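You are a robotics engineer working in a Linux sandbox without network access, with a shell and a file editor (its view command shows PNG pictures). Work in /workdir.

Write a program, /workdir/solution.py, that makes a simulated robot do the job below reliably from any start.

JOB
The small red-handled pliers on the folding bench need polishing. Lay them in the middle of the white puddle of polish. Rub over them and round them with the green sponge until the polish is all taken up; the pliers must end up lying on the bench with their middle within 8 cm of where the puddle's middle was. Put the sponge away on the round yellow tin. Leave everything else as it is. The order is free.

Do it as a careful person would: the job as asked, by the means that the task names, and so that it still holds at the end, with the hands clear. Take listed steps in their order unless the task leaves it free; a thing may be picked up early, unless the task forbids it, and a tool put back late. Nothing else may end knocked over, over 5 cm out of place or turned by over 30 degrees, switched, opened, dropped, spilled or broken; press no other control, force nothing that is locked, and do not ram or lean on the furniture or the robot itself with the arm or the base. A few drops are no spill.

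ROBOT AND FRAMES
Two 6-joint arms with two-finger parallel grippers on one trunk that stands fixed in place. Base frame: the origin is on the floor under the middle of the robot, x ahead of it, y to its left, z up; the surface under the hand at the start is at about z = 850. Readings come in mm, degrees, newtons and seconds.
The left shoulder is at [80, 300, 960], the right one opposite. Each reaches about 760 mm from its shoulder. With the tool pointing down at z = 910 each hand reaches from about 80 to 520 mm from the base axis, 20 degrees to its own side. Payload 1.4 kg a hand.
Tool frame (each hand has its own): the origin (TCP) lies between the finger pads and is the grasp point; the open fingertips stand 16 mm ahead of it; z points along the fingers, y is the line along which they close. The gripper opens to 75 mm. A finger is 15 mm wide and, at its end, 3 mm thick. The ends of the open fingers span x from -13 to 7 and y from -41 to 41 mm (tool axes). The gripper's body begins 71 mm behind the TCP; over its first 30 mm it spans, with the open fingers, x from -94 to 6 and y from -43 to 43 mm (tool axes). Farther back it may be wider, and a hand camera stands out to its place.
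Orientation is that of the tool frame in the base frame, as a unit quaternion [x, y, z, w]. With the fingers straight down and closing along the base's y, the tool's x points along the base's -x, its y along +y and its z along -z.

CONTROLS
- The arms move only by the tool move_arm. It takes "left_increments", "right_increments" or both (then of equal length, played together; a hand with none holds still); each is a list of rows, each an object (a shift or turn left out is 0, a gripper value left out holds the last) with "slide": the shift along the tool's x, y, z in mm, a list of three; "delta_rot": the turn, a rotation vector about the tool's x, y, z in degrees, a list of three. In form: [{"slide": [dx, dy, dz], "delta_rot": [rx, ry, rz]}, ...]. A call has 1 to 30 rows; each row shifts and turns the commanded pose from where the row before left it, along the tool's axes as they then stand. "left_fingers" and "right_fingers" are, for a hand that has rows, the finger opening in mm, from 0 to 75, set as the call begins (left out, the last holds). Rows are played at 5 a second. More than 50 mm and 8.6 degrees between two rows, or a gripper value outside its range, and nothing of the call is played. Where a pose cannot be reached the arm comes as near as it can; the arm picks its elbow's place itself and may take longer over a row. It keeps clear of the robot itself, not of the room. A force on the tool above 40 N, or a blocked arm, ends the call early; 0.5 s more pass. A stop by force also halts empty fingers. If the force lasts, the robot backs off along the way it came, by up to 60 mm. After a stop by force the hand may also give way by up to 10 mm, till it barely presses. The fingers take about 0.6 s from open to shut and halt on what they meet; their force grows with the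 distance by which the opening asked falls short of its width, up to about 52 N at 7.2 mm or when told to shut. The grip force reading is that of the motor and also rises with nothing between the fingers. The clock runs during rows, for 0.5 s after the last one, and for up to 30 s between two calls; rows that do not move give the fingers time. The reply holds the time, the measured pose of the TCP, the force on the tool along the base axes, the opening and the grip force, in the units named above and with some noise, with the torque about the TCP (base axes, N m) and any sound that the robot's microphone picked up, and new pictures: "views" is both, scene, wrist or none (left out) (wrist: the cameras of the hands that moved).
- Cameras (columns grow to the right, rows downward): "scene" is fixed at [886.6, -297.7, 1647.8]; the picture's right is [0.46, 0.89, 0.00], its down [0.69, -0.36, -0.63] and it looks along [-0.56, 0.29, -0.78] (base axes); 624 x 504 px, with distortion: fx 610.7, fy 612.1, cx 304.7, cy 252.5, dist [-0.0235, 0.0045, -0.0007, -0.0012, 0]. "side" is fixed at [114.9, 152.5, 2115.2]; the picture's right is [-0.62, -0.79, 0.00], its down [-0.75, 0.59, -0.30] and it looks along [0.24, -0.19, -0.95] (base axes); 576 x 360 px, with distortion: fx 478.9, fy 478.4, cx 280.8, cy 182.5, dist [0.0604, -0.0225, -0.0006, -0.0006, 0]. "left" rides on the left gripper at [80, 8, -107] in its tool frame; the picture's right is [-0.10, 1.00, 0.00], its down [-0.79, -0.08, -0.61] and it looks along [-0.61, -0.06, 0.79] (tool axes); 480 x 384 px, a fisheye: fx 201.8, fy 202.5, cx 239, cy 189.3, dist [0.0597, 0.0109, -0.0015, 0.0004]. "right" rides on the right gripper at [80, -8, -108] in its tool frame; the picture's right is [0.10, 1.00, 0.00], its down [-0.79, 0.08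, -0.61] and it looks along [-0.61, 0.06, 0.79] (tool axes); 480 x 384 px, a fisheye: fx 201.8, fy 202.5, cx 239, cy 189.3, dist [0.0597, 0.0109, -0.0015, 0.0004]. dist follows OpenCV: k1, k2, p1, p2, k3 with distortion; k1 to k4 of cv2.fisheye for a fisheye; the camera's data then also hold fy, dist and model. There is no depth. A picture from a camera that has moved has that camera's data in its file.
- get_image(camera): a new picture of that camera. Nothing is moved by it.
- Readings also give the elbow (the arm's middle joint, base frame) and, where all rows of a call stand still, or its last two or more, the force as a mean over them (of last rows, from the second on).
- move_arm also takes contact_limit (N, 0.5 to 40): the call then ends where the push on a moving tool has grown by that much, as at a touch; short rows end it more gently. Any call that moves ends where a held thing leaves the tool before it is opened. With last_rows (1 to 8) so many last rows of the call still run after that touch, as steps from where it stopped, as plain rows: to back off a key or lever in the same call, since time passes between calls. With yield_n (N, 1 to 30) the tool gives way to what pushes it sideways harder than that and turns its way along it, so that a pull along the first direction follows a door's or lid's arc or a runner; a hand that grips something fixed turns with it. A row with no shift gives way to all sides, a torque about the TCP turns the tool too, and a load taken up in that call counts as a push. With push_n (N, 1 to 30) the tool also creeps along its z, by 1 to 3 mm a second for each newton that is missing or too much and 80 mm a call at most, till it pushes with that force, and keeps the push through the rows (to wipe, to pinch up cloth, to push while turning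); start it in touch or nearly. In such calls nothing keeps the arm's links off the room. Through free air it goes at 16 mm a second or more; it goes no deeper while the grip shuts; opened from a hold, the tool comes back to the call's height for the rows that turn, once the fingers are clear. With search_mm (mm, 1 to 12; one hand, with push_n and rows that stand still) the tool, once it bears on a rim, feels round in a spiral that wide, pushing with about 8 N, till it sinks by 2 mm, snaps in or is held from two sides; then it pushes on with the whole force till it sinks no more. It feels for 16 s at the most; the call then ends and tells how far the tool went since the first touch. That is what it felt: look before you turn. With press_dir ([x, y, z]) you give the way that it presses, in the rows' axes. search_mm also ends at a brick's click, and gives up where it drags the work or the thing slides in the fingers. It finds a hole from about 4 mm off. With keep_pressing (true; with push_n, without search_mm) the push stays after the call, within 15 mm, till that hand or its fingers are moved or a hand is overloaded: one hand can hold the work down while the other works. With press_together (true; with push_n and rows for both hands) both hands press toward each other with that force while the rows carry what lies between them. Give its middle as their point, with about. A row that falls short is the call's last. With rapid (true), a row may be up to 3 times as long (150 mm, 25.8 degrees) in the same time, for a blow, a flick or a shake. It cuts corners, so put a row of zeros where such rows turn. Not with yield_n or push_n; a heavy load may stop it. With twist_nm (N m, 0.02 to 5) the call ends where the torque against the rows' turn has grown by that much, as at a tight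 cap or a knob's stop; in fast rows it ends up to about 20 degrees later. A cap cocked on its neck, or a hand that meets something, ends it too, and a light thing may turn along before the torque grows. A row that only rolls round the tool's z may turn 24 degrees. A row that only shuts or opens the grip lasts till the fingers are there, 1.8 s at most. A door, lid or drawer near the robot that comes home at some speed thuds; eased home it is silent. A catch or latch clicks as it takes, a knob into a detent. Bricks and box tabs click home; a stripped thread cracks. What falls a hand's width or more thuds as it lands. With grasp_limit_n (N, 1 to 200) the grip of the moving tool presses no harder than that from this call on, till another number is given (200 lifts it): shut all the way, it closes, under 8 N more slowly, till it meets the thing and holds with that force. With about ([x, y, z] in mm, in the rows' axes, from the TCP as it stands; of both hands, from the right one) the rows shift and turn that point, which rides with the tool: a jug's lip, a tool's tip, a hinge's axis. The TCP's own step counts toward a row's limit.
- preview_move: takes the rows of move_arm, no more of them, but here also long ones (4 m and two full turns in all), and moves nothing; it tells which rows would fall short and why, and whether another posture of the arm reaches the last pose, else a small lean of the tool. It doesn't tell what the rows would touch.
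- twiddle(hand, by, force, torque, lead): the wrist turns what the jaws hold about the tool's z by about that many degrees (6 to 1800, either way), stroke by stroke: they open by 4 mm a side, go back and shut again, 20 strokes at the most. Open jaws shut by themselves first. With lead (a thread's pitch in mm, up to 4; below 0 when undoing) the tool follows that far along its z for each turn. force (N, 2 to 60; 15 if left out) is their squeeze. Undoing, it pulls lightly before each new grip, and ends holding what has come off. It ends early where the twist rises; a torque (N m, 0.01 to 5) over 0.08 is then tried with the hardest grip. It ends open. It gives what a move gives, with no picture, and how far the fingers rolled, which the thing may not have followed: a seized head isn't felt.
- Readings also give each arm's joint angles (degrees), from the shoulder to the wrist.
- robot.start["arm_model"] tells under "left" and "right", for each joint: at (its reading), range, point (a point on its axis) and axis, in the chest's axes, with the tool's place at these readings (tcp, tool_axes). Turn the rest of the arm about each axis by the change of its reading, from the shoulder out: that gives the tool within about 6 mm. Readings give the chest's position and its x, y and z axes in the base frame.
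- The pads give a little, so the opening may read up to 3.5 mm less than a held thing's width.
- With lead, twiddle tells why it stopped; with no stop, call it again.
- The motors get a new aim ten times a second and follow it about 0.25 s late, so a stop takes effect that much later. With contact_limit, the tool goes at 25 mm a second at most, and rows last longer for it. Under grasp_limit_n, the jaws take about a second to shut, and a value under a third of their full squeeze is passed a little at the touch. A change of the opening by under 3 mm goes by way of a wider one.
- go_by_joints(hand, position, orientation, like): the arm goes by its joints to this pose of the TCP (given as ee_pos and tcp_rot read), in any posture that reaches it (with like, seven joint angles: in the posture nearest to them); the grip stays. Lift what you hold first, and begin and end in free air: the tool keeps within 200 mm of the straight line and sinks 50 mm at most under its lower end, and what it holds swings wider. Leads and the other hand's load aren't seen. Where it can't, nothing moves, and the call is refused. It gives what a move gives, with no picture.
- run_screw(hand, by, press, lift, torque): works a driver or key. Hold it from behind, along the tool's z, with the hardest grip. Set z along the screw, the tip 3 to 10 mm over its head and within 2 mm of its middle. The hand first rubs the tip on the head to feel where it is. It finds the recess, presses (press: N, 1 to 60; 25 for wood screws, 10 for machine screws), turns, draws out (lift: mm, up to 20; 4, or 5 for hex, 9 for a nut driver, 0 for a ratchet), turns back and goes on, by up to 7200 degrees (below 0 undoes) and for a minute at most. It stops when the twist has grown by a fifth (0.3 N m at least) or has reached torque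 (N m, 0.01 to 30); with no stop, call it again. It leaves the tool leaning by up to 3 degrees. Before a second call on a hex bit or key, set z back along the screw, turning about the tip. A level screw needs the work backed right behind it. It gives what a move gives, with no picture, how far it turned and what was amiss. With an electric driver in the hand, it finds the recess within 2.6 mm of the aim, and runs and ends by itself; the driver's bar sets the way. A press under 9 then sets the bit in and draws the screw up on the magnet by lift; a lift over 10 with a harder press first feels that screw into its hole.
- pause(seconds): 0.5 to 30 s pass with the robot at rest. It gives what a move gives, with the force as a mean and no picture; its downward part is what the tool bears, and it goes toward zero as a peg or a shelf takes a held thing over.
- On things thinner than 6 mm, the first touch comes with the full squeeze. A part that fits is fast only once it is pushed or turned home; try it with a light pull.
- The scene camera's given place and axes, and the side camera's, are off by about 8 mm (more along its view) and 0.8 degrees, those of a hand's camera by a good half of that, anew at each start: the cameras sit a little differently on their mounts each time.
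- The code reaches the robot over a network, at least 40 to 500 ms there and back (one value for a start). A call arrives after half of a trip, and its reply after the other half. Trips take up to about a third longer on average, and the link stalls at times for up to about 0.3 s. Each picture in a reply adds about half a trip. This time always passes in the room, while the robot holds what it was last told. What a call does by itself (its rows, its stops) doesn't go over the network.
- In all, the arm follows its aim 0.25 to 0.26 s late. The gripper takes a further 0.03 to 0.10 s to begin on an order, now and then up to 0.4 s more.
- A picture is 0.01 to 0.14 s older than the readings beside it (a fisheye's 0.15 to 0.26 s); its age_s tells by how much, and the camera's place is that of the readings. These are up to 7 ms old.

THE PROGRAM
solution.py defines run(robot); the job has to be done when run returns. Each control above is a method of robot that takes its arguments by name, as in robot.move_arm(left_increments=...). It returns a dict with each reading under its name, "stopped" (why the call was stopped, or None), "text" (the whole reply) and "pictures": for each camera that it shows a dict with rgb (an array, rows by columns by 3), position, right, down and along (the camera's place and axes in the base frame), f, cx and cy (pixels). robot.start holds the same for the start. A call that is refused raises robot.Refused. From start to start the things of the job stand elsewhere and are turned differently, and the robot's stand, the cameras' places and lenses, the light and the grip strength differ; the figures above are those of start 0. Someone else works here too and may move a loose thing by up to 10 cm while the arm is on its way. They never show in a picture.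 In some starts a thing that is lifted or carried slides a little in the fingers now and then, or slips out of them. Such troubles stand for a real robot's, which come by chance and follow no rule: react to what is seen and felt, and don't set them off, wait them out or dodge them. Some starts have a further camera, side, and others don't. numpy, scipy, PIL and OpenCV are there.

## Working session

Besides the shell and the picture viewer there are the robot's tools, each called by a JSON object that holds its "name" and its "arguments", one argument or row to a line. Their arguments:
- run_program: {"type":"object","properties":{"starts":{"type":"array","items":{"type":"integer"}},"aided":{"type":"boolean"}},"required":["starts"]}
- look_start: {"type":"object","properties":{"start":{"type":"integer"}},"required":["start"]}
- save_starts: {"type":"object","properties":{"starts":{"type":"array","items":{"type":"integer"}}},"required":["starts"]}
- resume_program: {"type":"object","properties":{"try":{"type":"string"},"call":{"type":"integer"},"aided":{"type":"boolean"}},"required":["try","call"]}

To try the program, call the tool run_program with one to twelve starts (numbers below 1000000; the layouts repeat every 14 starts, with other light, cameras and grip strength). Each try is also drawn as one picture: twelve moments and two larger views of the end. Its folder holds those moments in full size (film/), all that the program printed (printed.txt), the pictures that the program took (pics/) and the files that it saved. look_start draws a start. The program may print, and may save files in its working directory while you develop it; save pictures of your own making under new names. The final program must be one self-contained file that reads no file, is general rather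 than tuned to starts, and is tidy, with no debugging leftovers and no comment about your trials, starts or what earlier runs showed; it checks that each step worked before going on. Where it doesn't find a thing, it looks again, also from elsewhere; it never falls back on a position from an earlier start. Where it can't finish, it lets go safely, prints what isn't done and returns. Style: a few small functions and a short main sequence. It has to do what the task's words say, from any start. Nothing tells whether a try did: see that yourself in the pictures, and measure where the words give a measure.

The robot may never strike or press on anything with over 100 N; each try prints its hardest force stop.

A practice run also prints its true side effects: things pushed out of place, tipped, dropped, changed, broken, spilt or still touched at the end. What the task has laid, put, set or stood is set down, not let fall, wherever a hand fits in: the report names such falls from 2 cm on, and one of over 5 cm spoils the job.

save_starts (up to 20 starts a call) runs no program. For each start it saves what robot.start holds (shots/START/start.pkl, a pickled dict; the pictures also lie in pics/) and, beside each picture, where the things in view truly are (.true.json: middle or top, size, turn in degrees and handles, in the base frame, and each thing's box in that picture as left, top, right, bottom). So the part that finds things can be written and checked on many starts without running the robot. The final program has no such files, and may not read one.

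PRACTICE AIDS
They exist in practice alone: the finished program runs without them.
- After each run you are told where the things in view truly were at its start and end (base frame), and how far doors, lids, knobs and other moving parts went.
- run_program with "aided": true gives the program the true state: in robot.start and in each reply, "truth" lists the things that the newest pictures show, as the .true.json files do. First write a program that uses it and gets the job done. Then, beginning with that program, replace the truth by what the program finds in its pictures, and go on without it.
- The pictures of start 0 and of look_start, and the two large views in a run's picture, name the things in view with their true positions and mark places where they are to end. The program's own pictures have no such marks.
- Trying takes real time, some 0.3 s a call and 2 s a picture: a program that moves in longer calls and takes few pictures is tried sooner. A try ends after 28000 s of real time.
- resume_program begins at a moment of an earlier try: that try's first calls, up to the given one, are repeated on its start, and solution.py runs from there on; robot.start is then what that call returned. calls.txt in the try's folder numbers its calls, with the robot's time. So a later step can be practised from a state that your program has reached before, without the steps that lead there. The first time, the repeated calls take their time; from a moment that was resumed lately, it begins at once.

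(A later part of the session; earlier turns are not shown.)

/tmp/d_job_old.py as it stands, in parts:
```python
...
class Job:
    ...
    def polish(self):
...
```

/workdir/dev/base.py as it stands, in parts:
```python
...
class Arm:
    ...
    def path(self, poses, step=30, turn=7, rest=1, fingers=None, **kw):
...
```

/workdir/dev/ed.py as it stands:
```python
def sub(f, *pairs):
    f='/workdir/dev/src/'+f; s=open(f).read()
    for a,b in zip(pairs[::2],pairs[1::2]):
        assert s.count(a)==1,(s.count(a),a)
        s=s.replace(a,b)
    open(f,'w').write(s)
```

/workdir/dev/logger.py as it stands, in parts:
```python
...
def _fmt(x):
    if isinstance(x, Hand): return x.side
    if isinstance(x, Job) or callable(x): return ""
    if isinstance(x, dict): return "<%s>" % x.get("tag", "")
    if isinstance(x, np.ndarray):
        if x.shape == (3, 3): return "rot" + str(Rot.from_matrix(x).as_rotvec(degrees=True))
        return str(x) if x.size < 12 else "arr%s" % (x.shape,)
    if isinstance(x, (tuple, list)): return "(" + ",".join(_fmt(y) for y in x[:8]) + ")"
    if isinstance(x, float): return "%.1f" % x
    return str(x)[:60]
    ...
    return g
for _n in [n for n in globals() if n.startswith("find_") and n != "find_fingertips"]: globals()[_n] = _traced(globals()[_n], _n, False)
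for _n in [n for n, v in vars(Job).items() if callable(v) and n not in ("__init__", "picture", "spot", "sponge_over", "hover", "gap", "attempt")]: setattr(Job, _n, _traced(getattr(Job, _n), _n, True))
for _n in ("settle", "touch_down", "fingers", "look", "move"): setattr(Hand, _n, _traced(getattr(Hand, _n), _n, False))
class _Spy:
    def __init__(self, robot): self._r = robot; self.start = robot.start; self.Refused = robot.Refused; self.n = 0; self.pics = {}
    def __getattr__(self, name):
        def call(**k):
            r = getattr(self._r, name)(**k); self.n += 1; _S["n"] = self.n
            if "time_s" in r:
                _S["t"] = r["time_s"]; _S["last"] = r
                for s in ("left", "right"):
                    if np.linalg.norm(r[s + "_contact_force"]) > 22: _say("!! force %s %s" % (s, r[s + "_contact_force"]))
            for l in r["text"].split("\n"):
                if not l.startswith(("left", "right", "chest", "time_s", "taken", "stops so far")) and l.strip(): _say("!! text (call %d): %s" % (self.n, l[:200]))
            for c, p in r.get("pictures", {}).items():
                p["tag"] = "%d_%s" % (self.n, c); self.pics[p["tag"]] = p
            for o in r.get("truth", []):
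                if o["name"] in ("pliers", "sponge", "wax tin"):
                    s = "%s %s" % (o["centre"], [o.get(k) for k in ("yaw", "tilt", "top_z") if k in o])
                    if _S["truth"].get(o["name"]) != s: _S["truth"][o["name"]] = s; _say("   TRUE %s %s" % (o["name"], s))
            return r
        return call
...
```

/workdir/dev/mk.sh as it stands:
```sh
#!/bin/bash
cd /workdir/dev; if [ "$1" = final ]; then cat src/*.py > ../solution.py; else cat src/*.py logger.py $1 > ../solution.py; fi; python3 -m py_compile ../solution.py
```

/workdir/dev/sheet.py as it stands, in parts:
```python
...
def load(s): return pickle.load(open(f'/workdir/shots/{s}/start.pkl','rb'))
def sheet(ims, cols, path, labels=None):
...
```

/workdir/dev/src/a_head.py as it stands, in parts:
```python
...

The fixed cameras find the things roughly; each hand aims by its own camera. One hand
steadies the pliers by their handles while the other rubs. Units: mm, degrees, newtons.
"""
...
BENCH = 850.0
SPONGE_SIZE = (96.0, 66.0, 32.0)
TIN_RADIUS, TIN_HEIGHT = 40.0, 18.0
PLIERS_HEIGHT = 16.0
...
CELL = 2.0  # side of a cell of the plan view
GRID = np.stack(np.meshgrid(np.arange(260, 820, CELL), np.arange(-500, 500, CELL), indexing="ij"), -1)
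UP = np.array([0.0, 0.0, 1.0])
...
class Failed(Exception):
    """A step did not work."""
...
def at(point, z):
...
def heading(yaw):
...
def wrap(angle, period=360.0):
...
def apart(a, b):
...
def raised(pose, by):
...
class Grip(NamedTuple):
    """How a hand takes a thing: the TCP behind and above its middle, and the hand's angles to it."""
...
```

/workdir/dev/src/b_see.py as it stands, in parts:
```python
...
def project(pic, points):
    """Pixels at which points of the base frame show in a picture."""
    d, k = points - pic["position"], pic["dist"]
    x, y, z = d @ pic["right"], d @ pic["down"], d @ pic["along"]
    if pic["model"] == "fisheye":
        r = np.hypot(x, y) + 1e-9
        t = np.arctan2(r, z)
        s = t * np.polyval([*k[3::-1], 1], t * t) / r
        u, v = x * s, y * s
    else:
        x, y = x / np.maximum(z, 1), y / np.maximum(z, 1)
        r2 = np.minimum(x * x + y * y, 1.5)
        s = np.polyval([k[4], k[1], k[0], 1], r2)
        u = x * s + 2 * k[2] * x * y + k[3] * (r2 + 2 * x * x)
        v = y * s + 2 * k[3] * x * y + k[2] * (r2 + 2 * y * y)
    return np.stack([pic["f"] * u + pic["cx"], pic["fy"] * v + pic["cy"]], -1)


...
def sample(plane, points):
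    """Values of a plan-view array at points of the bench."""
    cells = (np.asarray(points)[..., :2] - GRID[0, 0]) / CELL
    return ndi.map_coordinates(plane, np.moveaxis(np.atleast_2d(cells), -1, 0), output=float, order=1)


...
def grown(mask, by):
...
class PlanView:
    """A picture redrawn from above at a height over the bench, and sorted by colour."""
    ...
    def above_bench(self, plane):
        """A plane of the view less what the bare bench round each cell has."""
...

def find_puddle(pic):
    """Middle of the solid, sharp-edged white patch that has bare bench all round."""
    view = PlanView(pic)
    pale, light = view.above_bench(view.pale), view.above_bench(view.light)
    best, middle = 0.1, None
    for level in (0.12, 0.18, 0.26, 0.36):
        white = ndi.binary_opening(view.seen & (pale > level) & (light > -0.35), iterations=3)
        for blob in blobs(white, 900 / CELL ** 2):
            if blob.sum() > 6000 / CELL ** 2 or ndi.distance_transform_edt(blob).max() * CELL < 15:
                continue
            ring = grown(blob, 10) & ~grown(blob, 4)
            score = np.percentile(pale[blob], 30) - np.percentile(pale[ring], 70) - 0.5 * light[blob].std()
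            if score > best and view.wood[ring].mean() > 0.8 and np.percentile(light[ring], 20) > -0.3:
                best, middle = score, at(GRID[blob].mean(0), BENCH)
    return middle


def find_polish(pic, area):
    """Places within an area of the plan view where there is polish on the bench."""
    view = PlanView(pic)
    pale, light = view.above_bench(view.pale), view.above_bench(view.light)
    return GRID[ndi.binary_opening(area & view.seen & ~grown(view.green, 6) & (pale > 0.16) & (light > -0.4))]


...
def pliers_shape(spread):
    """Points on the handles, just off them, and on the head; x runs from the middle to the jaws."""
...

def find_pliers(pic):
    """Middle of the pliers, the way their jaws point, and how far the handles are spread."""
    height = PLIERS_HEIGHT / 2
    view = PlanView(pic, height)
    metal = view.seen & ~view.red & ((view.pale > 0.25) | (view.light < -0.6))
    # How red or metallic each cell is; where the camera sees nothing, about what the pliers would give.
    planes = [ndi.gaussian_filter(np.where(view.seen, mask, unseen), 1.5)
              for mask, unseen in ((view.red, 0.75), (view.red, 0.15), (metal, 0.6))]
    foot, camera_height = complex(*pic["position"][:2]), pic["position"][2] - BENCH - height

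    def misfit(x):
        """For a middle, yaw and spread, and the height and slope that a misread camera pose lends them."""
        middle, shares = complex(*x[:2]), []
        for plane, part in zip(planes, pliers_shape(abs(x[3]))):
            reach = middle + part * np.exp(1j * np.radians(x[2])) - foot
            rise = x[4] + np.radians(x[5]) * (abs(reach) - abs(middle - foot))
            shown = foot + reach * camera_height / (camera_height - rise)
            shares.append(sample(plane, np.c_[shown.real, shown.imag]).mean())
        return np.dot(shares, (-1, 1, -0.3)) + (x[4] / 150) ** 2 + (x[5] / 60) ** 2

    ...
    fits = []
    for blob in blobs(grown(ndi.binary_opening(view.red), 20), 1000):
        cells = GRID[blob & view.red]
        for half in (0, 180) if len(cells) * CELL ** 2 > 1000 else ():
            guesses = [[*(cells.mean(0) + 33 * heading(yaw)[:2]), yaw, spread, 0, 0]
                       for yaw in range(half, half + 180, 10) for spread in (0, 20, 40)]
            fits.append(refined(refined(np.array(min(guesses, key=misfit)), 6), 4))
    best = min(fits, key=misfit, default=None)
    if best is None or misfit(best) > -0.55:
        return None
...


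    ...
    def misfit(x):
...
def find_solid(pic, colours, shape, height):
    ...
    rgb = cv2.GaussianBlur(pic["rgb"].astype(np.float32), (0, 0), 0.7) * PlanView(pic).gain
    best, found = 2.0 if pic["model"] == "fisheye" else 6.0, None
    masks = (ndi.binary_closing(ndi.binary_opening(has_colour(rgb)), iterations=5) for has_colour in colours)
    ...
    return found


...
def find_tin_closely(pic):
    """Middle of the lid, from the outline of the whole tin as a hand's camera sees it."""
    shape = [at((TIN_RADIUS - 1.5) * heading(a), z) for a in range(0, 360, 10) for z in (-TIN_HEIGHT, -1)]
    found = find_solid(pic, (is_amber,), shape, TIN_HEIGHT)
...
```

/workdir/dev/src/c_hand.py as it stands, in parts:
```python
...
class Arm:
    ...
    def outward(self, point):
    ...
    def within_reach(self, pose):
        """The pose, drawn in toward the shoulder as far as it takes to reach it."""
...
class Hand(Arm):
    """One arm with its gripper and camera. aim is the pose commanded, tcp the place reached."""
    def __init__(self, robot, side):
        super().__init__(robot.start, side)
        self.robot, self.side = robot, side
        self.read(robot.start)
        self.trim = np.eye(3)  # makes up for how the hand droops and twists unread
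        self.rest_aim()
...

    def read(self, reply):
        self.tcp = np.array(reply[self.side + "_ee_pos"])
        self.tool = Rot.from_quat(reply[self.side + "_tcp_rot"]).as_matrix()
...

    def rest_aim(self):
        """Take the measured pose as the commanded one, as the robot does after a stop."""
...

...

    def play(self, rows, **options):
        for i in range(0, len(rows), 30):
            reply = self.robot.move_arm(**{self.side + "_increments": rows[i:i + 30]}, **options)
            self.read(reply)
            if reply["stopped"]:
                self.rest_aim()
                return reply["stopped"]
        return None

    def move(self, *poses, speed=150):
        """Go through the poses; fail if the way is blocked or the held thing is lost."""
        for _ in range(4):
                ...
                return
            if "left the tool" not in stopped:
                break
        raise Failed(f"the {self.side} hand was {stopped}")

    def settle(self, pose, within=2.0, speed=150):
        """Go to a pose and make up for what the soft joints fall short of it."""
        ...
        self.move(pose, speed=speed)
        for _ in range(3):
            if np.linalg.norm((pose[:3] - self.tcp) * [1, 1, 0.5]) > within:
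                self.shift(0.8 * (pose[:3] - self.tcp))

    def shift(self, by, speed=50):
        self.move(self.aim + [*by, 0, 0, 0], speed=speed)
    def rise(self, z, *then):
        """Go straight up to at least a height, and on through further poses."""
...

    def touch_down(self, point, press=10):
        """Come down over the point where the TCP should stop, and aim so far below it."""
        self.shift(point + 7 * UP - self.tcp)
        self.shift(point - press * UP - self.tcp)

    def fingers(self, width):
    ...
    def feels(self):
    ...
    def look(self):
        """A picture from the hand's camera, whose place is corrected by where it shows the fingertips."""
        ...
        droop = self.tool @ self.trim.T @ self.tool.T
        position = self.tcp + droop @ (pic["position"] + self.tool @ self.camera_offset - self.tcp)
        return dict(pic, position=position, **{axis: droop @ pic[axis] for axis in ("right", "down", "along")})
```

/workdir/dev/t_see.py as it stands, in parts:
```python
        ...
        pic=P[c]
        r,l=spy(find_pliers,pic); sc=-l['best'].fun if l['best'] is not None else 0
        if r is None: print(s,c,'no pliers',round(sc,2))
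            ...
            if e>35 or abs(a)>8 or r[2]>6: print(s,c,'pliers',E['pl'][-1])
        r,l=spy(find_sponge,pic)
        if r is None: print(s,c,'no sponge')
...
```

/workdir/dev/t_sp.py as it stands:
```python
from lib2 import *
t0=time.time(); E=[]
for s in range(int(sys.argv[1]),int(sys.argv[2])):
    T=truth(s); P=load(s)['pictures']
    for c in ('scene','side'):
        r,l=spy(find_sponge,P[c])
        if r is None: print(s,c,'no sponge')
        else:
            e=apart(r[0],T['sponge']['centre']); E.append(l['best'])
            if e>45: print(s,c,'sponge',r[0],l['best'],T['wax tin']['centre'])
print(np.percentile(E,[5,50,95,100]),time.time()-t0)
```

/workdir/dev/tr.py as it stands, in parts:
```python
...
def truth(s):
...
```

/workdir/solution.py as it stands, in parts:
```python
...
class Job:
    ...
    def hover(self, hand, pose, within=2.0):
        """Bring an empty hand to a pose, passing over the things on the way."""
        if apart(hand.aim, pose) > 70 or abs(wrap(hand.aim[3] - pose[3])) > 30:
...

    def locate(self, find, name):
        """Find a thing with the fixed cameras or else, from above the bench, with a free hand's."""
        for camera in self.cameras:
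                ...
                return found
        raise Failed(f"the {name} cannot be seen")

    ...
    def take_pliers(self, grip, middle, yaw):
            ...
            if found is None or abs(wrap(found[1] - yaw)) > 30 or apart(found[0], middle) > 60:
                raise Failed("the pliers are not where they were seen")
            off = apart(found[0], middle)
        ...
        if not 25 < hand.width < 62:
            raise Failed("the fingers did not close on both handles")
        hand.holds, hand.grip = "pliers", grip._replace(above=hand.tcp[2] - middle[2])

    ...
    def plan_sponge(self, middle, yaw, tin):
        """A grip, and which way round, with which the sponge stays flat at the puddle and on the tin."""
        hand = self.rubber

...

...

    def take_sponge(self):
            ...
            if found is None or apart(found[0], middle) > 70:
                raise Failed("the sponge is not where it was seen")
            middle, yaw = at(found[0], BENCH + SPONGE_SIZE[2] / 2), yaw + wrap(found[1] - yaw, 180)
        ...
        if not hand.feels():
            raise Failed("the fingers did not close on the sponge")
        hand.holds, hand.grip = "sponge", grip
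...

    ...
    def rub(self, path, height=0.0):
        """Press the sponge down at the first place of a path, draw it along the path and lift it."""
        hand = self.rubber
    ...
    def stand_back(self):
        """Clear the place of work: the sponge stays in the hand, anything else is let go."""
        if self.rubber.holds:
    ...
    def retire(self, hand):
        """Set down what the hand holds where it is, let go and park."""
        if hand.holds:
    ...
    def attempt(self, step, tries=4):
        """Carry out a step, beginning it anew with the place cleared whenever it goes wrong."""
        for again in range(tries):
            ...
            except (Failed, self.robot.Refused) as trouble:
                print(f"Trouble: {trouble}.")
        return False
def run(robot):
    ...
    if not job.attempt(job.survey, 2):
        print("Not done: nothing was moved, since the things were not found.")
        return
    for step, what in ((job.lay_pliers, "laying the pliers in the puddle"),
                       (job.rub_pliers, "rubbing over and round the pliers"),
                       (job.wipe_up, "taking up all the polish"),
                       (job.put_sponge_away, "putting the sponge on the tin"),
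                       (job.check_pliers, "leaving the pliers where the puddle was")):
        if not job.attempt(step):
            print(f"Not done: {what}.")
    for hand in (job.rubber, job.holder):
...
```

View /workdir/my/a.png

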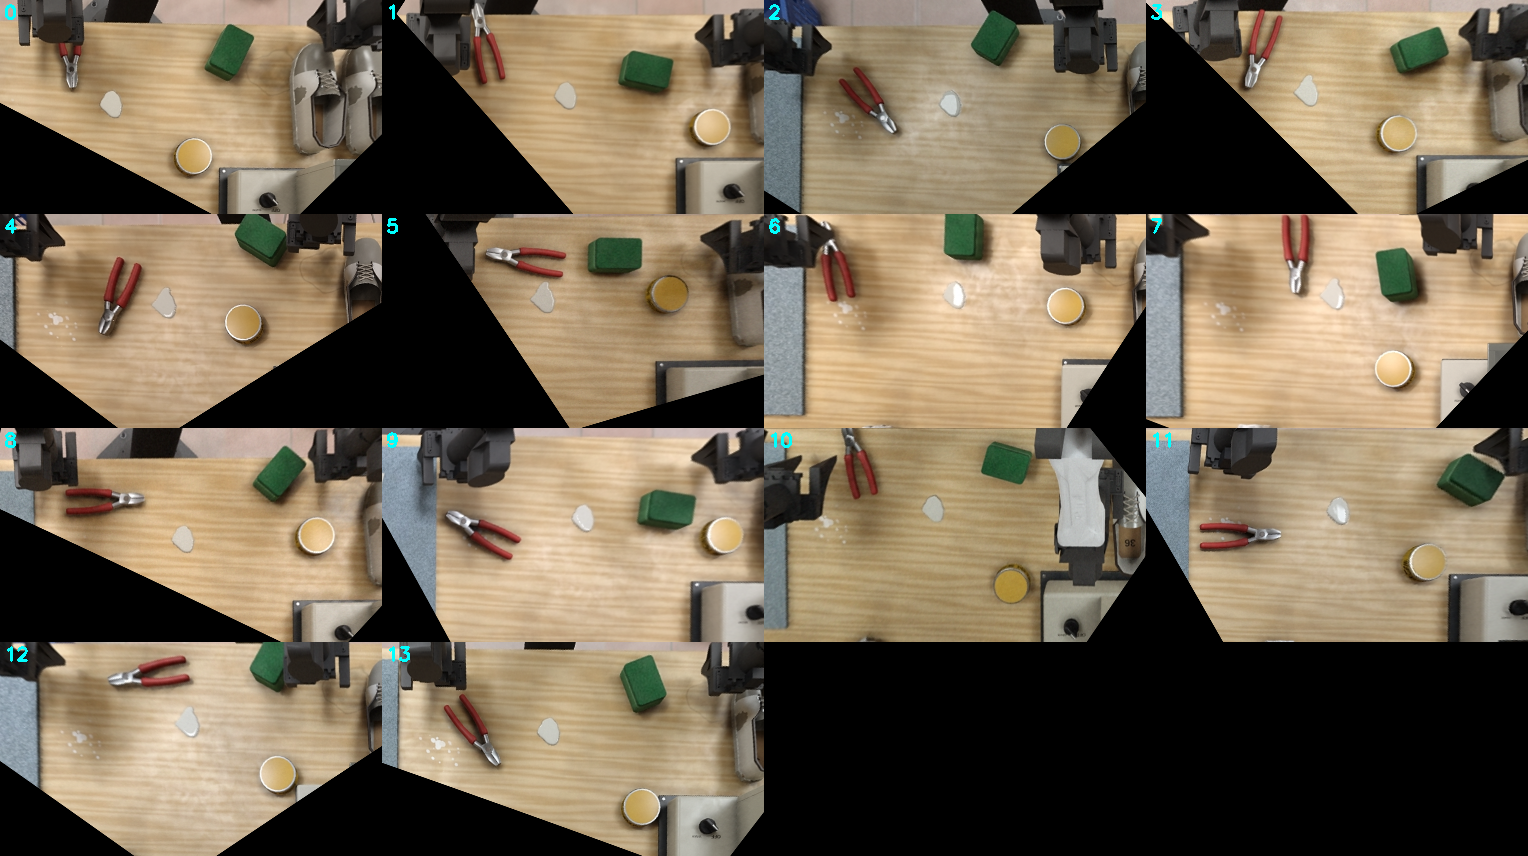

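```bash
cd /workdir/dev; cp -r src src_v1; python3 - <<'E'
from ed import sub
sub('a_head.py','''The fixed cameras find the things roughly; each hand aims by its own camera. One hand
steadies the pliers by their handles while the other rubs. Units: mm, degrees, newtons.''','''The fixed cameras tell where the things lie; each hand sets its readings right by what its
own camera shows of them. One hand works at a time. Units: mm, degrees, newtons.''')
sub('b_see.py','''    foot, camera_height = complex(*pic["position"][:2]), pic["position"][2] - BENCH - height
''','''    foot, camera_height = complex(*pic["position"][:2]), pic["position"][2] - BENCH - height
    leeway = 60 if pic["model"] == "fisheye" else 2
''','(x[4] / 150) ** 2 + (x[5] / 60) ** 2','(0.4 * x[4] / leeway) ** 2 + (x[5] / leeway) ** 2',
'at((TIN_RADIUS - 1.5) * heading(a), z)','at(TIN_RADIUS * heading(a), z)',
'''def find_pliers(pic):''','''def pliers_parts(middle, yaw, spread):
    """Points of the bench under the handles, and under the head, of pliers that lie so."""
    handles, _, head = (complex(*middle[:2]) + p * np.exp(1j * np.radians(yaw)) for p in pliers_shape(spread))
    return np.c_[handles.real, handles.imag], np.c_[head.real, head.imag]


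def find_pliers(pic):''')
sub('c_hand.py','''        self.robot, self.side = robot, side
''','''        self.robot, self.side, self.other = robot, side, None
        self.error = np.zeros(3)  # how much farther along the hand is than it reads
''','''np.array(reply[self.side + "_ee_pos"])''','''self.error + reply[self.side + "_ee_pos"]''',
'''    def rest_aim(self):''','''    def correct(self, by):
        """Take the hand to be so much farther along than was thought."""
        self.error, self.base, self.tcp = self.error + by, self.base + by, self.tcp + by
        self.aim, self.sent = self.aim + [*by, 0, 0, 0], (self.sent[0] + by, self.sent[1])

    def rest_aim(self):''',
'''    def play(self, rows, **options):
''','''    def play(self, rows, **options):
        """Play rows, and tell why if they end early."""
''',
'''            if reply["stopped"]:
                self.rest_aim()
                return reply["stopped"]
''','''            if reply["stopped"]:
                self.other.read(reply)
                self.other.rest_aim()
            if reply["stopped"] or "short by" in reply["text"]:
                self.rest_aim()
                return reply["stopped"] or "out of reach"
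''',
'''            if "left the tool" not in stopped:
                break
''','''            if stopped == "out of reach":
                self.limits[0, 3] = min(self.limits[0, 3] + 5, 23)
            elif "left the tool" not in stopped:
                break
''',
'''        for _ in range(3):
            if np.linalg.norm((pose[:3] - self.tcp) * [1, 1, 0.5]) > within:
''','''        for _ in range(3):
            if np.linalg.norm(self.aim[:3] - self.tcp) > 35:
                raise Failed(f"the {self.side} hand is held back")
            if np.linalg.norm((pose[:3] - self.tcp) * [1, 1, 0.5]) > within:
''',
'''    def touch_down(self, point, press=10):
        """Come down over the point where the TCP should stop, and aim so far below it."""
        self.shift(point + 7 * UP - self.tcp)
        self.shift(point - press * UP - self.tcp)
''','''    def touch_down(self, point, press):
        """Come down where the TCP should stop, till something holds it up and it trails by so much more."""
        for _ in range(3):
            if self.tcp[2] > point[2] + 16:
                self.shift(point + 12 * UP - self.tcp)
        trail = self.tcp[2] - self.aim[2]
        self.shift(point - press * UP - self.tcp)
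        for _ in range(4):
            if (missing := trail + press - (self.tcp[2] - self.aim[2])) > 0.4 * press:
                self.shift(-max(missing, 5) * UP)
''',
'''(pic["position"] + self.tool @ self.camera_offset - self.tcp)''','''(pic["position"] + self.error + self.tool @ self.camera_offset - self.tcp)''')
E
cat > src/d_job.py <<'E'

# ---------------------------------------------------------------- the job

TRAVEL = BENCH + 115  # an empty hand passes over everything near at this height
CARRY = 42  # the sponge passes over the pliers and the tin with its underside this high
BESIDE = SPONGE_SIZE[1] / 2 + 20  # its middle comes down this far from the side of the pliers


class Job:
    """The holder is the hand on the side of the pliers, the rubber the one on the side of the sponge."""

    def __init__(self, robot):
        self.robot = robot
        self.rubber, self.holder = Hand(robot, "left"), Hand(robot, "right")
        self.rubber.other, self.holder.other = self.holder, self.rubber
        self.cameras = {name: np.zeros(3) for name in ("scene", "side") if name in robot.start["pictures"]}

    # ------------------------------------------------------------ looking

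    def picture(self, camera):
        pic = self.robot.get_image(camera=camera)["pictures"][camera]
        return dict(pic, position=pic["position"] + self.cameras[camera])

    def park(self, hand):
        pose = np.r_[at(hand.base, TRAVEL + 20) + [220, 0, 0], 0, 10, 0]
        if not np.allclose(hand.aim, pose):
            hand.rise(TRAVEL, pose)

    def hover(self, hand, pose, within):
        """Bring an empty hand to a pose, passing over the things on the way."""
        if apart(hand.aim, pose) > 70 or abs(wrap(hand.aim[3] - pose[3])) > 30:
            hand.rise(TRAVEL, raised(pose, max(0, TRAVEL - pose[2])))
        hand.settle(pose, within, speed=100)

    def locate(self, find, name):
        """Find a thing with the fixed cameras or else, from above the bench, with a free hand's."""
        for camera in self.cameras:
            if (found := find(self.picture(camera))) is not None:
                return found
        for hand in (h for h in (self.holder, self.rubber) if not h.holds):
            inward = -np.sign(hand.base[1])
            for turn, out in ((20, 400), (40, 470), (0, 470), (20, 520)):
                place = at(hand.base, TRAVEL + 20) + out * heading(inward * turn)
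                hand.rise(TRAVEL, np.r_[place, inward * turn, 25, 0])
                if (found := find(hand.look())) is not None:
                    break
            self.park(hand)
            if found is not None:
                return found
        raise Failed(f"the {name} cannot be seen")

    def agree(self, hand, seen, middle, find, name):
        """Set a hand's readings right by where it sees a located thing, unless that has been moved since."""
        if apart(seen, middle) > 28:
            self.park(hand)
            if apart(self.locate(find, name)[0], middle) > 12:
                raise Failed(f"someone has moved the {name}")
        hand.correct(middle - seen)

    def survey(self):
        """Find the things, share out the hands, and choose the way along which both can work at the puddle."""
        self.park(self.holder)
        self.park(self.rubber)
        pics = [self.picture(camera) for camera in self.cameras]
        for find in (find_puddle, find_tin) if "side" in self.cameras else ():
            first, second = map(find, pics)
            if first is not None and second is not None and apart(first, second) < 80:
                self.cameras["side"] += first - second
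                break
        self.puddle, self.tin = self.locate(find_puddle, "puddle"), self.locate(find_tin, "tin")
        pliers, sponge = self.locate(find_pliers, "pliers")[0], self.locate(find_sponge, "sponge")[0]
        if (pliers[1] - sponge[1]) * self.holder.base[1] < 0:
            self.holder, self.rubber = self.rubber, self.holder
        self.room = find_room(pics, (sponge, self.puddle))
        ways = np.linspace(self.rubber.outward(self.puddle), self.holder.outward(self.puddle), 20)
        self.way = max(ways, key=lambda yaw: min(self.holder.ease(Grip(0, 15, 0, 40).pose(self.puddle, yaw)),
                                                 self.rubber.ease(Grip(0, 24, 0, 40).pose(self.puddle, yaw))))
        self.axes = np.array([heading(self.way), heading(self.way + 90 * np.sign(self.rubber.base[1]))])

    def places(self, points):
        """Points of the bench as places by the puddle: along the way, and across it toward the rubber's side."""
        return (points[..., :2] - self.puddle[:2]) @ self.axes[:, :2].T

    # ------------------------------------------------------------ the pliers

    def plan_pliers(self, middle, yaw, spread):
        """The hand, the grip and the yaw with which the pliers are best taken and laid in the puddle."""
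        def cost(plan):
            hand, grip, way = plan
            laid = grip.pose(at(self.puddle, middle[2] + 20), way)
            ease = min(hand.ease(grip.pose(middle, yaw)), hand.ease(laid))
            return (25 * (hand is self.rubber) + 2 * abs(grip.lean) + 0.3 * abs(grip.pitch - 20) - 0.3 * grip.back
                    - min(ease, 25) - 10 * min(ease, 0))

        backs = np.clip(35 - 2 * spread, -15, (25, 10))  # spread handles are taken nearer the hinge
        grips = [Grip(back, 7, *angles) for back in backs
                 for angles in product((0, 180), (0, 10, 20, 30, 40, 45), (0, 4, -4, 8, -8))]
        hands = [hand for hand in (self.holder, self.rubber) if not hand.holds]
        return min(product(hands, grips, (self.way, self.way + 180)), key=cost)

    def take_pliers(self, hand, grip, middle, yaw):
        for height in (70, 42, 42, 42):
            self.hover(hand, raised(grip.pose(middle, yaw), height), 8)
            found = find_pliers(hand.look())
            if found is None or abs(wrap(found[1] - yaw)) > 30:
                raise Failed("the pliers are not where they were seen")
            self.agree(hand, found[0], middle, find_pliers, "pliers")
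            yaw = found[1]
            if height < 50 and apart(found[0], middle) < 12:
                break
        pose = grip.pose(middle, yaw)
        self.hover(hand, raised(pose, 27), 3)
        hand.touch_down(pose[:3], press=10)
        hand.fingers(0)
        if not 25 < hand.width < 62:
            raise Failed("the fingers did not close on both handles")
        hand.holds, hand.grip = "pliers", grip._replace(above=hand.tcp[2] - middle[2])

    def let_go(self, hand):
        hand.holds = None
        hand.fingers(75)
        hand.rise(hand.tcp[2] + 65)

    def lay_pliers(self, within=15, askew=20):
        """Lay the pliers along the way in the middle of the puddle, unless they lie so, and tell how they lie."""
        for again in range(4):
            middle, yaw, spread = self.locate(find_pliers, "pliers")
            if apart(middle, self.puddle) < within + 3 * again and abs(wrap(yaw - self.way, 180)) <= askew:
                return middle, yaw, spread
            hand, grip, way = self.plan_pliers(middle, yaw, spread)
            self.take_pliers(hand, grip, middle, yaw)
            pose = hand.within_reach(hand.grip.pose(at(self.puddle, middle[2]), way))
            hand.rise(pose[2] + 45)
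            hand.settle(raised(pose, 36), 15, speed=120)
            hand.touch_down(pose[:3], press=7)
            self.let_go(hand)
            self.park(hand)
        raise Failed("the pliers do not stay in the puddle")

    def centre_pliers(self):
        self.lay_pliers(within=40, askew=90)

    # ------------------------------------------------------------ the sponge

    def find_sponge(self, pic):
        """The sponge, on the bench or on the tin."""
        found = find_sponge(pic, TIN_HEIGHT)
        return found if found is not None and apart(found[0], self.tin) < TIN_RADIUS + 5 else find_sponge(pic)

    def plan_sponge(self, middle, yaw):
        """A grip, and which way round, with which the sponge stays flat at the puddle and on the tin."""
        hand = self.rubber

        def cost(plan):
            grip, way = plan
            poses = (raised(grip.pose(middle, way), 30), grip.pose(at(self.puddle, middle[2]), self.way),
                     grip.pose(at(self.tin, middle[2] + TIN_HEIGHT), hand.outward(self.tin)))
            eases = np.array([hand.ease(pose) for pose in poses])
            camera_room = sample(self.room, poses[0][:3] - 135 * heading(way))[0]
            return (0.4 * grip.pitch + 0.3 * grip.back - 0.3 * min(camera_room, 40)
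                    - np.minimum(eases, (12, 35, 25)).sum() - 10 * min(eases[0] - 3, 0))

        grips = [Grip(back, 8, 0, pitch) for back, pitch in product((6, 14, 20), (35, 40, 45, 49))]
        return min(product(grips, (yaw, yaw + 180)), key=cost)

    def take_sponge(self):
        """Take the sponge, unless it is held. Lying flat, it also shows how the hand droops."""
        hand = self.rubber
        if hand.holds:
            return
        middle, yaw, _ = self.locate(self.find_sponge, "sponge")
        grip, yaw = self.plan_sponge(middle, yaw)
        for height in (75, 35, 33, 33, 33):
            self.hover(hand, raised(grip.pose(middle, yaw), height), height / 10)
            if (found := self.find_sponge(hand.look())) is None:
                raise Failed("the sponge is not where it was seen")
            hand.trim = hand.trim @ hand.tool.T @ found[2] @ hand.tool
            self.agree(hand, found[0], middle, self.find_sponge, "sponge")
            yaw += wrap(found[1] - yaw, 180)
            if height < 50 and apart(grip.pose(middle, yaw), hand.tcp) < 5 and abs(wrap(yaw - hand.aim[3])) < 3:
                break
        pose = grip.pose(middle, yaw)
        self.hover(hand, raised(pose, 27), 3)
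        for height in (20, 10, 0):
            hand.shift(pose[:3] + height * UP - hand.tcp)
        hand.fingers(28)
        if not hand.feels():
            raise Failed("the fingers did not close on the sponge")
        hand.holds, hand.grip = "sponge", grip._replace(above=hand.tcp[2] - middle[2])
        self.draw_sponge_back()

    def sponge_over(self, place, height):
        """The rubber's pose with the sponge's underside at a height over a place by the puddle."""
        return self.rubber.grip.pose(self.puddle + place @ self.axes + (height + SPONGE_SIZE[2] / 2) * UP, self.way)

    def draw_sponge_back(self):
        """Hold the sponge low over the bench where it hides neither the puddle nor the pliers."""
        aside = self.puddle + [-60, 150 * np.sign(self.rubber.base[1]), 0]
        pose = self.sponge_over(self.places(aside), CARRY)
        self.rubber.rise(pose[2] + 8, pose)

    def rub(self, path, height=0.0, press=13):
        """Press the sponge down at the first place of a path, draw it along the path and lift it."""
        hand = self.rubber
        poses = np.array([self.sponge_over(place, height) for place in path])
        hand.move(self.sponge_over(path[0], CARRY))
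        hand.touch_down(hand.within_reach(poses[0])[:3], press)
        poses[:, 2] = hand.aim[2]
        hand.move(*poses[1:], self.sponge_over(path[-1], CARRY + 8), speed=60)

    def rub_pliers(self):
        """Rub along both sides of the pliers, and lightly to and fro over them."""
        self.take_sponge()
        pliers = self.lay_pliers(within=30, askew=25)
        middle, body = self.places(pliers[0]), self.places(np.vstack(pliers_parts(*pliers)))
        for across in (body[:, 1].max() + BESIDE, body[:, 1].min() - BESIDE):
            near = across - 12 * np.sign(across)
            self.rub([(0, across), (25, near), (-35, near), (25, near), (0, across)])
        self.rub([middle + (along, 0) for along in (0, 18, -18, 18, -18, 18, 0)], PLIERS_HEIGHT, press=6)

    def polish_left(self):
        """The places where polish shows or may lie under the pliers, and the places that these cover."""
        self.rubber.move(self.sponge_over((45, 0), CARRY + 6))
        close = self.rubber.look()
        self.draw_sponge_back()
        handles, head = pliers_parts(*self.locate(find_pliers, "pliers"))
        body = np.vstack([handles, head])
        area = (apart(GRID, self.puddle) < 55) & np.all([apart(GRID, point) > 26 for point in head], axis=0)
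        shown = [find_polish(pic, area) for pic in (close, *map(self.picture, self.cameras))]
        return self.places(np.vstack([*shown, body[apart(body, self.puddle) < 26]])), self.places(body)

    def wipe_up(self):
        """Rub in from the side, nudging the pliers off the polish, till none has shown twice running."""
        self.take_sponge()
        clean = 0
        for again in range(8):
            left, body = self.polish_left()
            clean = 0 if len(left) else clean + 1
            if clean == 2:
                return
            along, across = np.clip(left.mean(0), -25, 25) if len(left) else (0, 0)
            abreast, far = np.clip(body[:, 0].min() / 2 + body[:, 0].max() / 2, -30, 30), min(across, -7 - 5 * again)
            strokes = [(along + end, lane) for lane in (far + 8, across + 18, far + 8) for end in (35, -35)]
            self.rub([(abreast, max(body[:, 1].max() + BESIDE, 30)), (abreast, far), (abreast, far + 8), *strokes])
        raise Failed("polish is left")

    def put_sponge_away(self):
        hand = self.rubber
        self.take_sponge()
        tin = self.tin = self.locate(find_tin, "tin")
        for _ in range(3):
            pose = hand.grip.pose(at(tin, BENCH + CARRY + 6 + SPONGE_SIZE[2] / 2), hand.outward(tin))
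            hand.move(pose - np.r_[90 * heading(pose[3] + 90 * np.sign(hand.base[1])), 0, 0, 0])
            seen = find_tin_closely(hand.look())
            if seen is None:
                break
            tin, off = seen, apart(seen, tin)
            if off < 28:
                break
            self.draw_sponge_back()
            self.tin = self.locate(find_tin, "tin")
        pose = hand.within_reach(hand.grip.pose(tin + SPONGE_SIZE[2] / 2 * UP, hand.outward(tin)))
        hand.settle(raised(pose, CARRY - TIN_HEIGHT), 5)
        hand.touch_down(pose[:3], press=4)
        self.let_go(hand)
        self.park(hand)
        if apart(self.locate(self.find_sponge, "sponge")[0], self.tin) > 24:
            raise Failed("the sponge does not lie on the middle of the tin")

    # ------------------------------------------------------------ trouble

    def retire(self, hand):
        """Set down what the hand holds where it is, let go and park."""
        if hand.holds:
            half = (SPONGE_SIZE[2] if hand.holds == "sponge" else PLIERS_HEIGHT) / 2
            hand.touch_down(at(hand.tcp, BENCH + half + hand.grip.above), press=6)
        if hand.width < 73:
            self.let_go(hand)
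        self.park(hand)

    def stand_back(self):
        """Clear the place of work: the sponge stays in the hand, anything else is let go."""
        for hand in (self.rubber, self.holder):
            if hand.holds == "sponge":
                self.draw_sponge_back()
            else:
                self.retire(hand)

    def attempt(self, step, *arguments, tries=4):
        """Carry out a step, beginning it anew with the place cleared whenever it goes wrong."""
        for again in range(tries):
            try:
                if again:
                    self.stand_back()
                step(*arguments)
                return True
            except (Failed, self.robot.Refused) as trouble:
                print(f"Trouble: {trouble}.")
        return False


def run(robot):
    job = Job(robot)
    if not job.attempt(job.survey, tries=2):
        print("Not done: nothing was moved, since the things were not found.")
        return
    for step, what in ((job.lay_pliers, "laying the pliers in the puddle"),
                       (job.rub_pliers, "rubbing over and round the pliers"),
                       (job.wipe_up, "taking up all the polish"),
                       (job.put_sponge_away, "putting the sponge on the tin"),
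                       (job.centre_pliers, "leaving the pliers where the puddle was")):
        if not job.attempt(step):
            print(f"Not done: {what}.")
    for hand in (job.rubber, job.holder):
        job.attempt(job.retire, hand)
E
python3 - <<'E'
import sys; sys.path.insert(0,'/workdir/dev')
from ed import sub
sub('b_see.py','''def find_puddle(pic):''','''def find_room(pics, own):
    """Plan view of how far it is to the nearest thing on the bench, leaving out those at the job's own places."""
    wood = np.any([PlanView(pic).wood for pic in pics], axis=0)
    edge = GRID[np.argmax(wood[:, 150:350].mean(1) > 0.6), 0, 0]
    clear = np.any([wood, GRID[..., 0] < edge + 25, *(apart(GRID, place) < 80 for place in own)], axis=0)
    return ndi.distance_transform_edt(~ndi.binary_opening(~clear, iterations=5)) * CELL


def find_puddle(pic):''','output=float, order=1)','output=float, order=1, mode="nearest")')
s=open('/workdir/dev/logger.py').read()
s=s.replace('''if not l.startswith(("left", "right", "chest", "time_s", "taken", "stops so far")) and l.strip():''','''if "short by" in l or not l.startswith(("left", "right", "chest", "time_s", "taken", "stops so far")) and l.strip():''')
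s=s.replace('("__init__", "picture", "spot", "sponge_over", "hover", "gap", "attempt")','("__init__", "picture", "places", "sponge_over", "hover", "find_sponge", "attempt")').replace('n != "find_fingertips"','n not in ("find_fingertips", "find_room")').replace('("settle", "touch_down", "fingers", "look", "move")','("settle", "touch_down", "fingers", "look", "move", "correct")')
s=s.replace('''class _Spy:''','''_td = Hand.touch_down
def _touch(self, *a, **k):
    _td(self, *a, **k)
    if "truth" in self.robot.start: self.robot.get_image(camera="scene")
Hand.touch_down = _touch
class _Spy:''')
open('/workdir/dev/logger.py','w').write(s)
E
sed -i "s/sc=-l\['best'\].fun if/sc=-l['misfit'](l['best']) if/" t_see.py; sed -i "s/for c in ('scene','side'):/for c in [c for c in ('scene','side') if c in P]:/" t_sp.py; nproc; (python3 t_see.py 0 30 > /tmp/a1 2>&1 & python3 t_see.py 30 60 > /tmp/a2 2>&1; wait); cat /tmp/a1 /tmp/a2 | grep -v '\[\]$'
```

```text
2
0 scene no pliers 0
Traceback (most recent call last):
  File "/workdir/dev/t_see.py", line 17, in <module>
    e=apart(r[0],T['sponge']['centre']); E['sp'].append([e,l['best']])
                                                           ~^^^^^^^^
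KeyError: 'best'
Traceback (most recent call last):
  File "/workdir/dev/t_see.py", line 17, in <module>
    e=apart(r[0],T['sponge']['centre']); E['sp'].append([e,l['best']])
                                                           ~^^^^^^^^
KeyError: 'best'
```

```bash
cd /workdir/dev; sed -i "s/r,l=spy(find_sponge,pic)/r,l=spy(find_solid,pic,(is_green,is_yellow),sponge_shape(),16)/" t_see.py; export OMP_NUM_THREADS=1; (python3 t_see.py 0 30 > /tmp/a1 2>&1 & python3 t_see.py 30 60 > /tmp/a2 2>&1; wait); cat /tmp/a1 /tmp/a2 | grep -v '\[\]$' | sed 's/np.float64//g; s/\(\.[0-9]\)[0-9]*/\1/g'
```

```text
0 scene no pliers 0
0 side no pliers 0.4
2 scene sponge 38.8
11 side no sponge
12 scene no sponge
14 scene pliers [(56.6), (-178.5), (3.5), (71.6)]
14 scene no sponge
15 scene no puddle
16 scene no puddle
20 side no pliers 0
24 scene no sponge
25 side no sponge
27 scene sponge 43.8
27 scene tin 42.4
28 scene pliers [(378.5), (-96.4), (59.6), (68.6)]
28 side no pliers 0.4
pl 56 [[0.9, 3.9, 12.0, 31.1, 378.5], [-178.5, -1.5, -0.1, 1.7, 2.3], [0.0, 0.0, 0.3, 2.2, 59.7], [62.6, 77.7, 102.4, 107.6, 107.9]]
sp 55 [[1.4, 3.0, 11.0, 25.2, 43.9], [0.5, 1.2, 1.9, 3.3, 4.8]]
tin 60 [[1.8, 2.4, 10.5, 25.0, 42.4], [18.0, 19.8, 37.4, 59.8, 72.8], [0.3, 0.9, 3.6, 7.9, 12.0]]
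pu 58 [[10.6, 14.2, 25.6, 28.9, 30.0]]
2 [520.   -6.3 850. ] [(2, 'scene', array([557.1, -10.2, 850. ]))]
82.8
31 scene no sponge
33 scene no sponge
39 scene sponge 43.9
39 scene tin 41.1
39 side no sponge
42 side pliers [(68.2), (166.5), (7.8), (62.5)]
43 scene no tin 0.1
44 scene no sponge
48 scene no sponge
52 scene no sponge
53 side no sponge
56 side pliers [(63.7), (167.5), (9.5), (71.7)]
58 scene no puddle
pl 60 [[1.9, 5.1, 13.5, 32.3, 68.3], [-2.3, -1.7, 0.1, 2.4, 167.5], [0.0, 0.0, 0.2, 1.0, 9.5], [62.6, 72.8, 101.2, 107.5, 108.0]]
sp 53 [[0.8, 1.2, 9.6, 21.1, 43.9], [0.6, 1.1, 1.8, 3.5, 5.5]]
tin 59 [[0.0, 1.8, 9.6, 22.7, 41.1], [16.8, 18.8, 34.5, 61.4, 64.4], [0.6, 1.2, 3.5, 7.2, 8.3]]
pu 59 [[11.7, 13.5, 25.3, 30.6, 31.1]]
87.5
```

```bash
cd /workdir/dev; cat > t_plan.py <<'E'
from lib2 import *
class R:
    Refused=Exception
    def __init__(s,n): s.start=load(n)
    def get_image(s,camera): return {'pictures':s.start['pictures']}
Job.park=lambda s,h:None
for n in range(14):
    for m in (n,n+14,n+28,n+42):
        j=Job(R(m)); T=truth(m)
        try: j.survey(); break
        except Exception as e: pass
    p=np.array(T['pliers']['centre']); y=T['pliers']['yaw']
    t=time.time(); h,g,w=j.plan_pliers(p,y,0); t=time.time()-t
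    sp=j.locate(find_sponge,''); gs,ws=j.plan_sponge(sp[0],sp[1]); j.rubber.grip=gs
    print(n,m,'way %.0f'%j.way,h.side,np.array(g),'%.0f ease %d %d'%(w,h.ease(g.pose(p,y)),h.ease(g.pose(j.puddle+28*UP,w))),'| sp',np.array(gs),'%.0f'%ws,int(j.rubber.ease(raised(gs.pose(sp[0],ws),30))),[int(j.rubber.ease(j.sponge_over(q,0))) for q in ((0,80),(0,0),(35,0),(0,-80))],'t%.1f'%t)
E
python3 t_plan.py
```

```text
0 14 way -41 right [25  7  0 30  0] -41 ease 52 23 | sp [20.  8.  0. 49.  0.] 333 52 [6, 14, -21, 6] t0.1
1 1 way -10 right [ 25   7 180  40   0] 170 ease 45 31 | sp [ 6.  8.  0. 35.  0.] 260 15 [53, 37, 15, -8] t0.1
2 2 way -6 right [25  7  0 30  0] -6 ease 60 23 | sp [ 6.  8.  0. 40.  0.] -30 55 [57, 40, 20, -8] t0.1
3 3 way -31 right [25  7  0 30  0] -31 ease 57 27 | sp [ 6.  8.  0. 40.  0.] 291 54 [44, 42, 19, 32] t0.1
4 4 way -27 right [25  7  0 30  0] -27 ease 56 30 | sp [ 6.  8.  0. 35.  0.] 56 27 [40, 34, 1, 17] t0.2
5 5 way -28 right [ 25   7 180  30   0] 152 ease 51 29 | sp [ 6.  8.  0. 35.  0.] 270 41 [43, 37, 10, 21] t0.1
6 6 way -2 right [ 25   7 180  30   0] 178 ease 63 23 | sp [ 6.  8.  0. 35.  0.] -1 56 [62, 50, 37, 18] t0.1
7 7 way -6 right [25  7  0 20  0] -6 ease 50 24 | sp [ 6.  8.  0. 45.  0.] 10 61 [70, 64, 54, 43] t0.1
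8 8 way -9 right [25  7  0 40  0] -9 ease 26 36 | sp [ 6.  8.  0. 40.  0.] 320 53 [49, 33, 3, -12] t0.1
9 9 way 11 right [ 25   7 180  40   0] 191 ease 52 34 | sp [ 6.  8.  0. 35.  0.] 264 11 [58, 43, 30, -13] t0.1
10 10 way -20 right [ 25   7 180  30   0] 160 ease 53 33 | sp [ 6.  8.  0. 45.  0.] 255 26 [69, 61, 47, 45] t0.1
11 11 way 2 right [25  7  0 30 -8] 2 ease 19 34 | sp [ 6.  8.  0. 35.  0.] 62 37 [61, 48, 35, 8] t0.1
12 12 way -2 right [ 25   7 180  30   0] 178 ease 41 25 | sp [ 6.  8.  0. 35.  0.] 331 45 [62, 49, 35, 15] t0.1
13 13 way -27 right [25  7  0 30  0] -27 ease 59 29 | sp [ 6.  8.  0. 49.  0.] 20 49 [66, 62, 48, 52] t0.1
```

```bash
cd /workdir/dev; python3 - <<'E'
from ed import sub
sub('b_see.py','''    leeway = 60 if pic["model"] == "fisheye" else 2
''','''    leeway, worst = (60, -0.55) if pic["model"] == "fisheye" else (2, -0.75)
''','misfit(best) > -0.55','misfit(best) > worst')
from lib2 import *
ims=[];lab=[]
for s,c in [(11,'side'),(12,'scene'),(14,'scene'),(24,'scene'),(25,'side'),(31,'scene'),(33,'scene'),(39,'side'),(44,'scene'),(48,'scene'),(52,'scene'),(53,'side')]:
    p=load(s)['pictures'][c]; u,v=project(p,np.array(truth(s)['sponge']['centre'])).astype(int)
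    im=np.pad(p['rgb'],((60,60),(60,60),(0,0)))[v:v+120,u:u+120]; ims.append(cv2.resize(im,None,fx=1.5,fy=1.5)); lab.append(f'{s}{c}')
PU={1:(520,-10),2:(520,-10)}
for s in (15,16,58):
    p=load(s)['pictures']['scene']; u,v=project(p,at(PU[s%14],850)).astype(int)
    im=np.pad(p['rgb'],((60,60),(60,60),(0,0)))[v:v+120,u:u+120]; ims.append(cv2.resize(im,None,fx=1.5,fy=1.5)); lab.append(f'{s}pu')
sheet(ims,5,'/workdir/my/a.png',lab)
print([s for s in range(60) if 'side' not in load(s)['pictures']])
E
```

```text
[]
```

View /workdir/my/a.png

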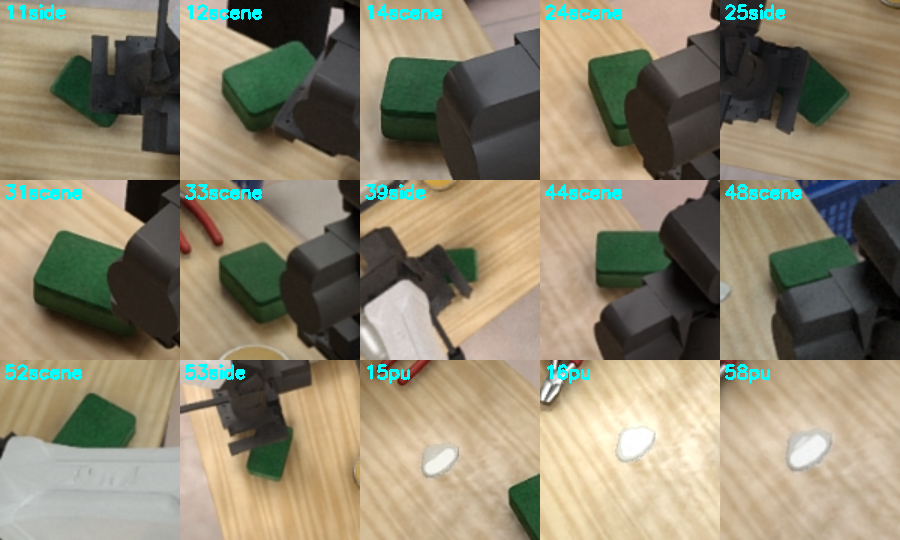

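```bash
cd /workdir/dev; python3 - <<'E'
from ed import sub
sub('b_see.py','else 6.0, None','else 4.5, None',
'''    """Places within an area of the plan view where there is polish on the bench."""
    view = PlanView(pic)
    pale, light = view.above_bench(view.pale), view.above_bench(view.light)
    return GRID[ndi.binary_opening(area & view.seen & ~grown(view.green, 6) & (pale > 0.16) & (light > -0.4))]
''','''    """The cells within an area of the plan view that show polish; none if something covers the bench there."""
    view = PlanView(pic)
    pale, light = view.above_bench(view.pale), view.above_bench(view.light)
    around = view.seen & grown(area, 20) & ~grown(area, 6)
    in_view = (view.wood | view.red)[around].sum() > 0.7 * around.sum()
    return ndi.binary_opening(in_view & area & view.seen & ~grown(view.green, 6) & (pale > 0.16) & (light > -0.4))
''')
sub('d_job.py','''        self.room = find_room(''','''        self.polish = {camera: find_polish(self.picture(camera), apart(GRID, self.puddle) < 45) for camera in self.cameras}
        self.room = find_room(''',
'''        shown = [find_polish(pic, area) for pic in (close, *map(self.picture, self.cameras))]
        return self.places(np.vstack([*shown, body''','''        shown = find_polish(close, area)
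        for camera, at_first in self.polish.items():
            shown |= find_polish(self.picture(camera), grown(at_first, 4)) & area
        return self.places(np.vstack([GRID[shown], body''')
s=open('logger.py').read()
s=s.replace('''        return str(x) if x.size''','''        if x.dtype == bool: return "cells%d" % x.sum()
        return str(x) if x.size''')
open('logger.py','w').write(s)
from lib2 import *
for s in range(0,60,3):
    P=load(s)['pictures']; o=[]
    for c in ('scene','side'):
        p=find_puddle(P[c])
        if p is not None:
            m=find_polish(P[c],apart(GRID,p)<45); o+=[int(m.sum()),int(apart(GRID[m],p).max()) if m.any() else 0,int(find_polish(P[c],grown(m,4)).sum())]
    print(s,o,end='; ')
E
./mk.sh
```

```text
0 [521, 31, 521, 558, 32, 558]; 3 [556, 35, 556, 579, 36, 579]; 6 [451, 28, 451, 504, 30, 504]; 9 [487, 30, 487, 521, 30, 521]; 12 [475, 33, 475, 559, 34, 559]; 15 [529, 31, 529]; 18 [559, 36, 559, 607, 36, 607]; 21 [508, 34, 508, 563, 35, 563]; 24 [505, 30, 505, 512, 31, 512]; 27 [511, 30, 511, 532, 31, 532]; 30 [449, 28, 449, 513, 31, 513]; 33 [561, 35, 561, 580, 36, 580]; 36 [491, 30, 491, 519, 31, 519]; 39 [500, 29, 500, 501, 30, 501]; 42 [548, 31, 548, 555, 31, 555]; 45 [579, 36, 579, 569, 35, 569]; 48 [497, 30, 497, 527, 30, 527]; 51 [528, 32, 528, 505, 30, 505]; 54 [536, 34, 536, 575, 34, 575]; 57 [485, 30, 485, 535, 31, 535]; 
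```

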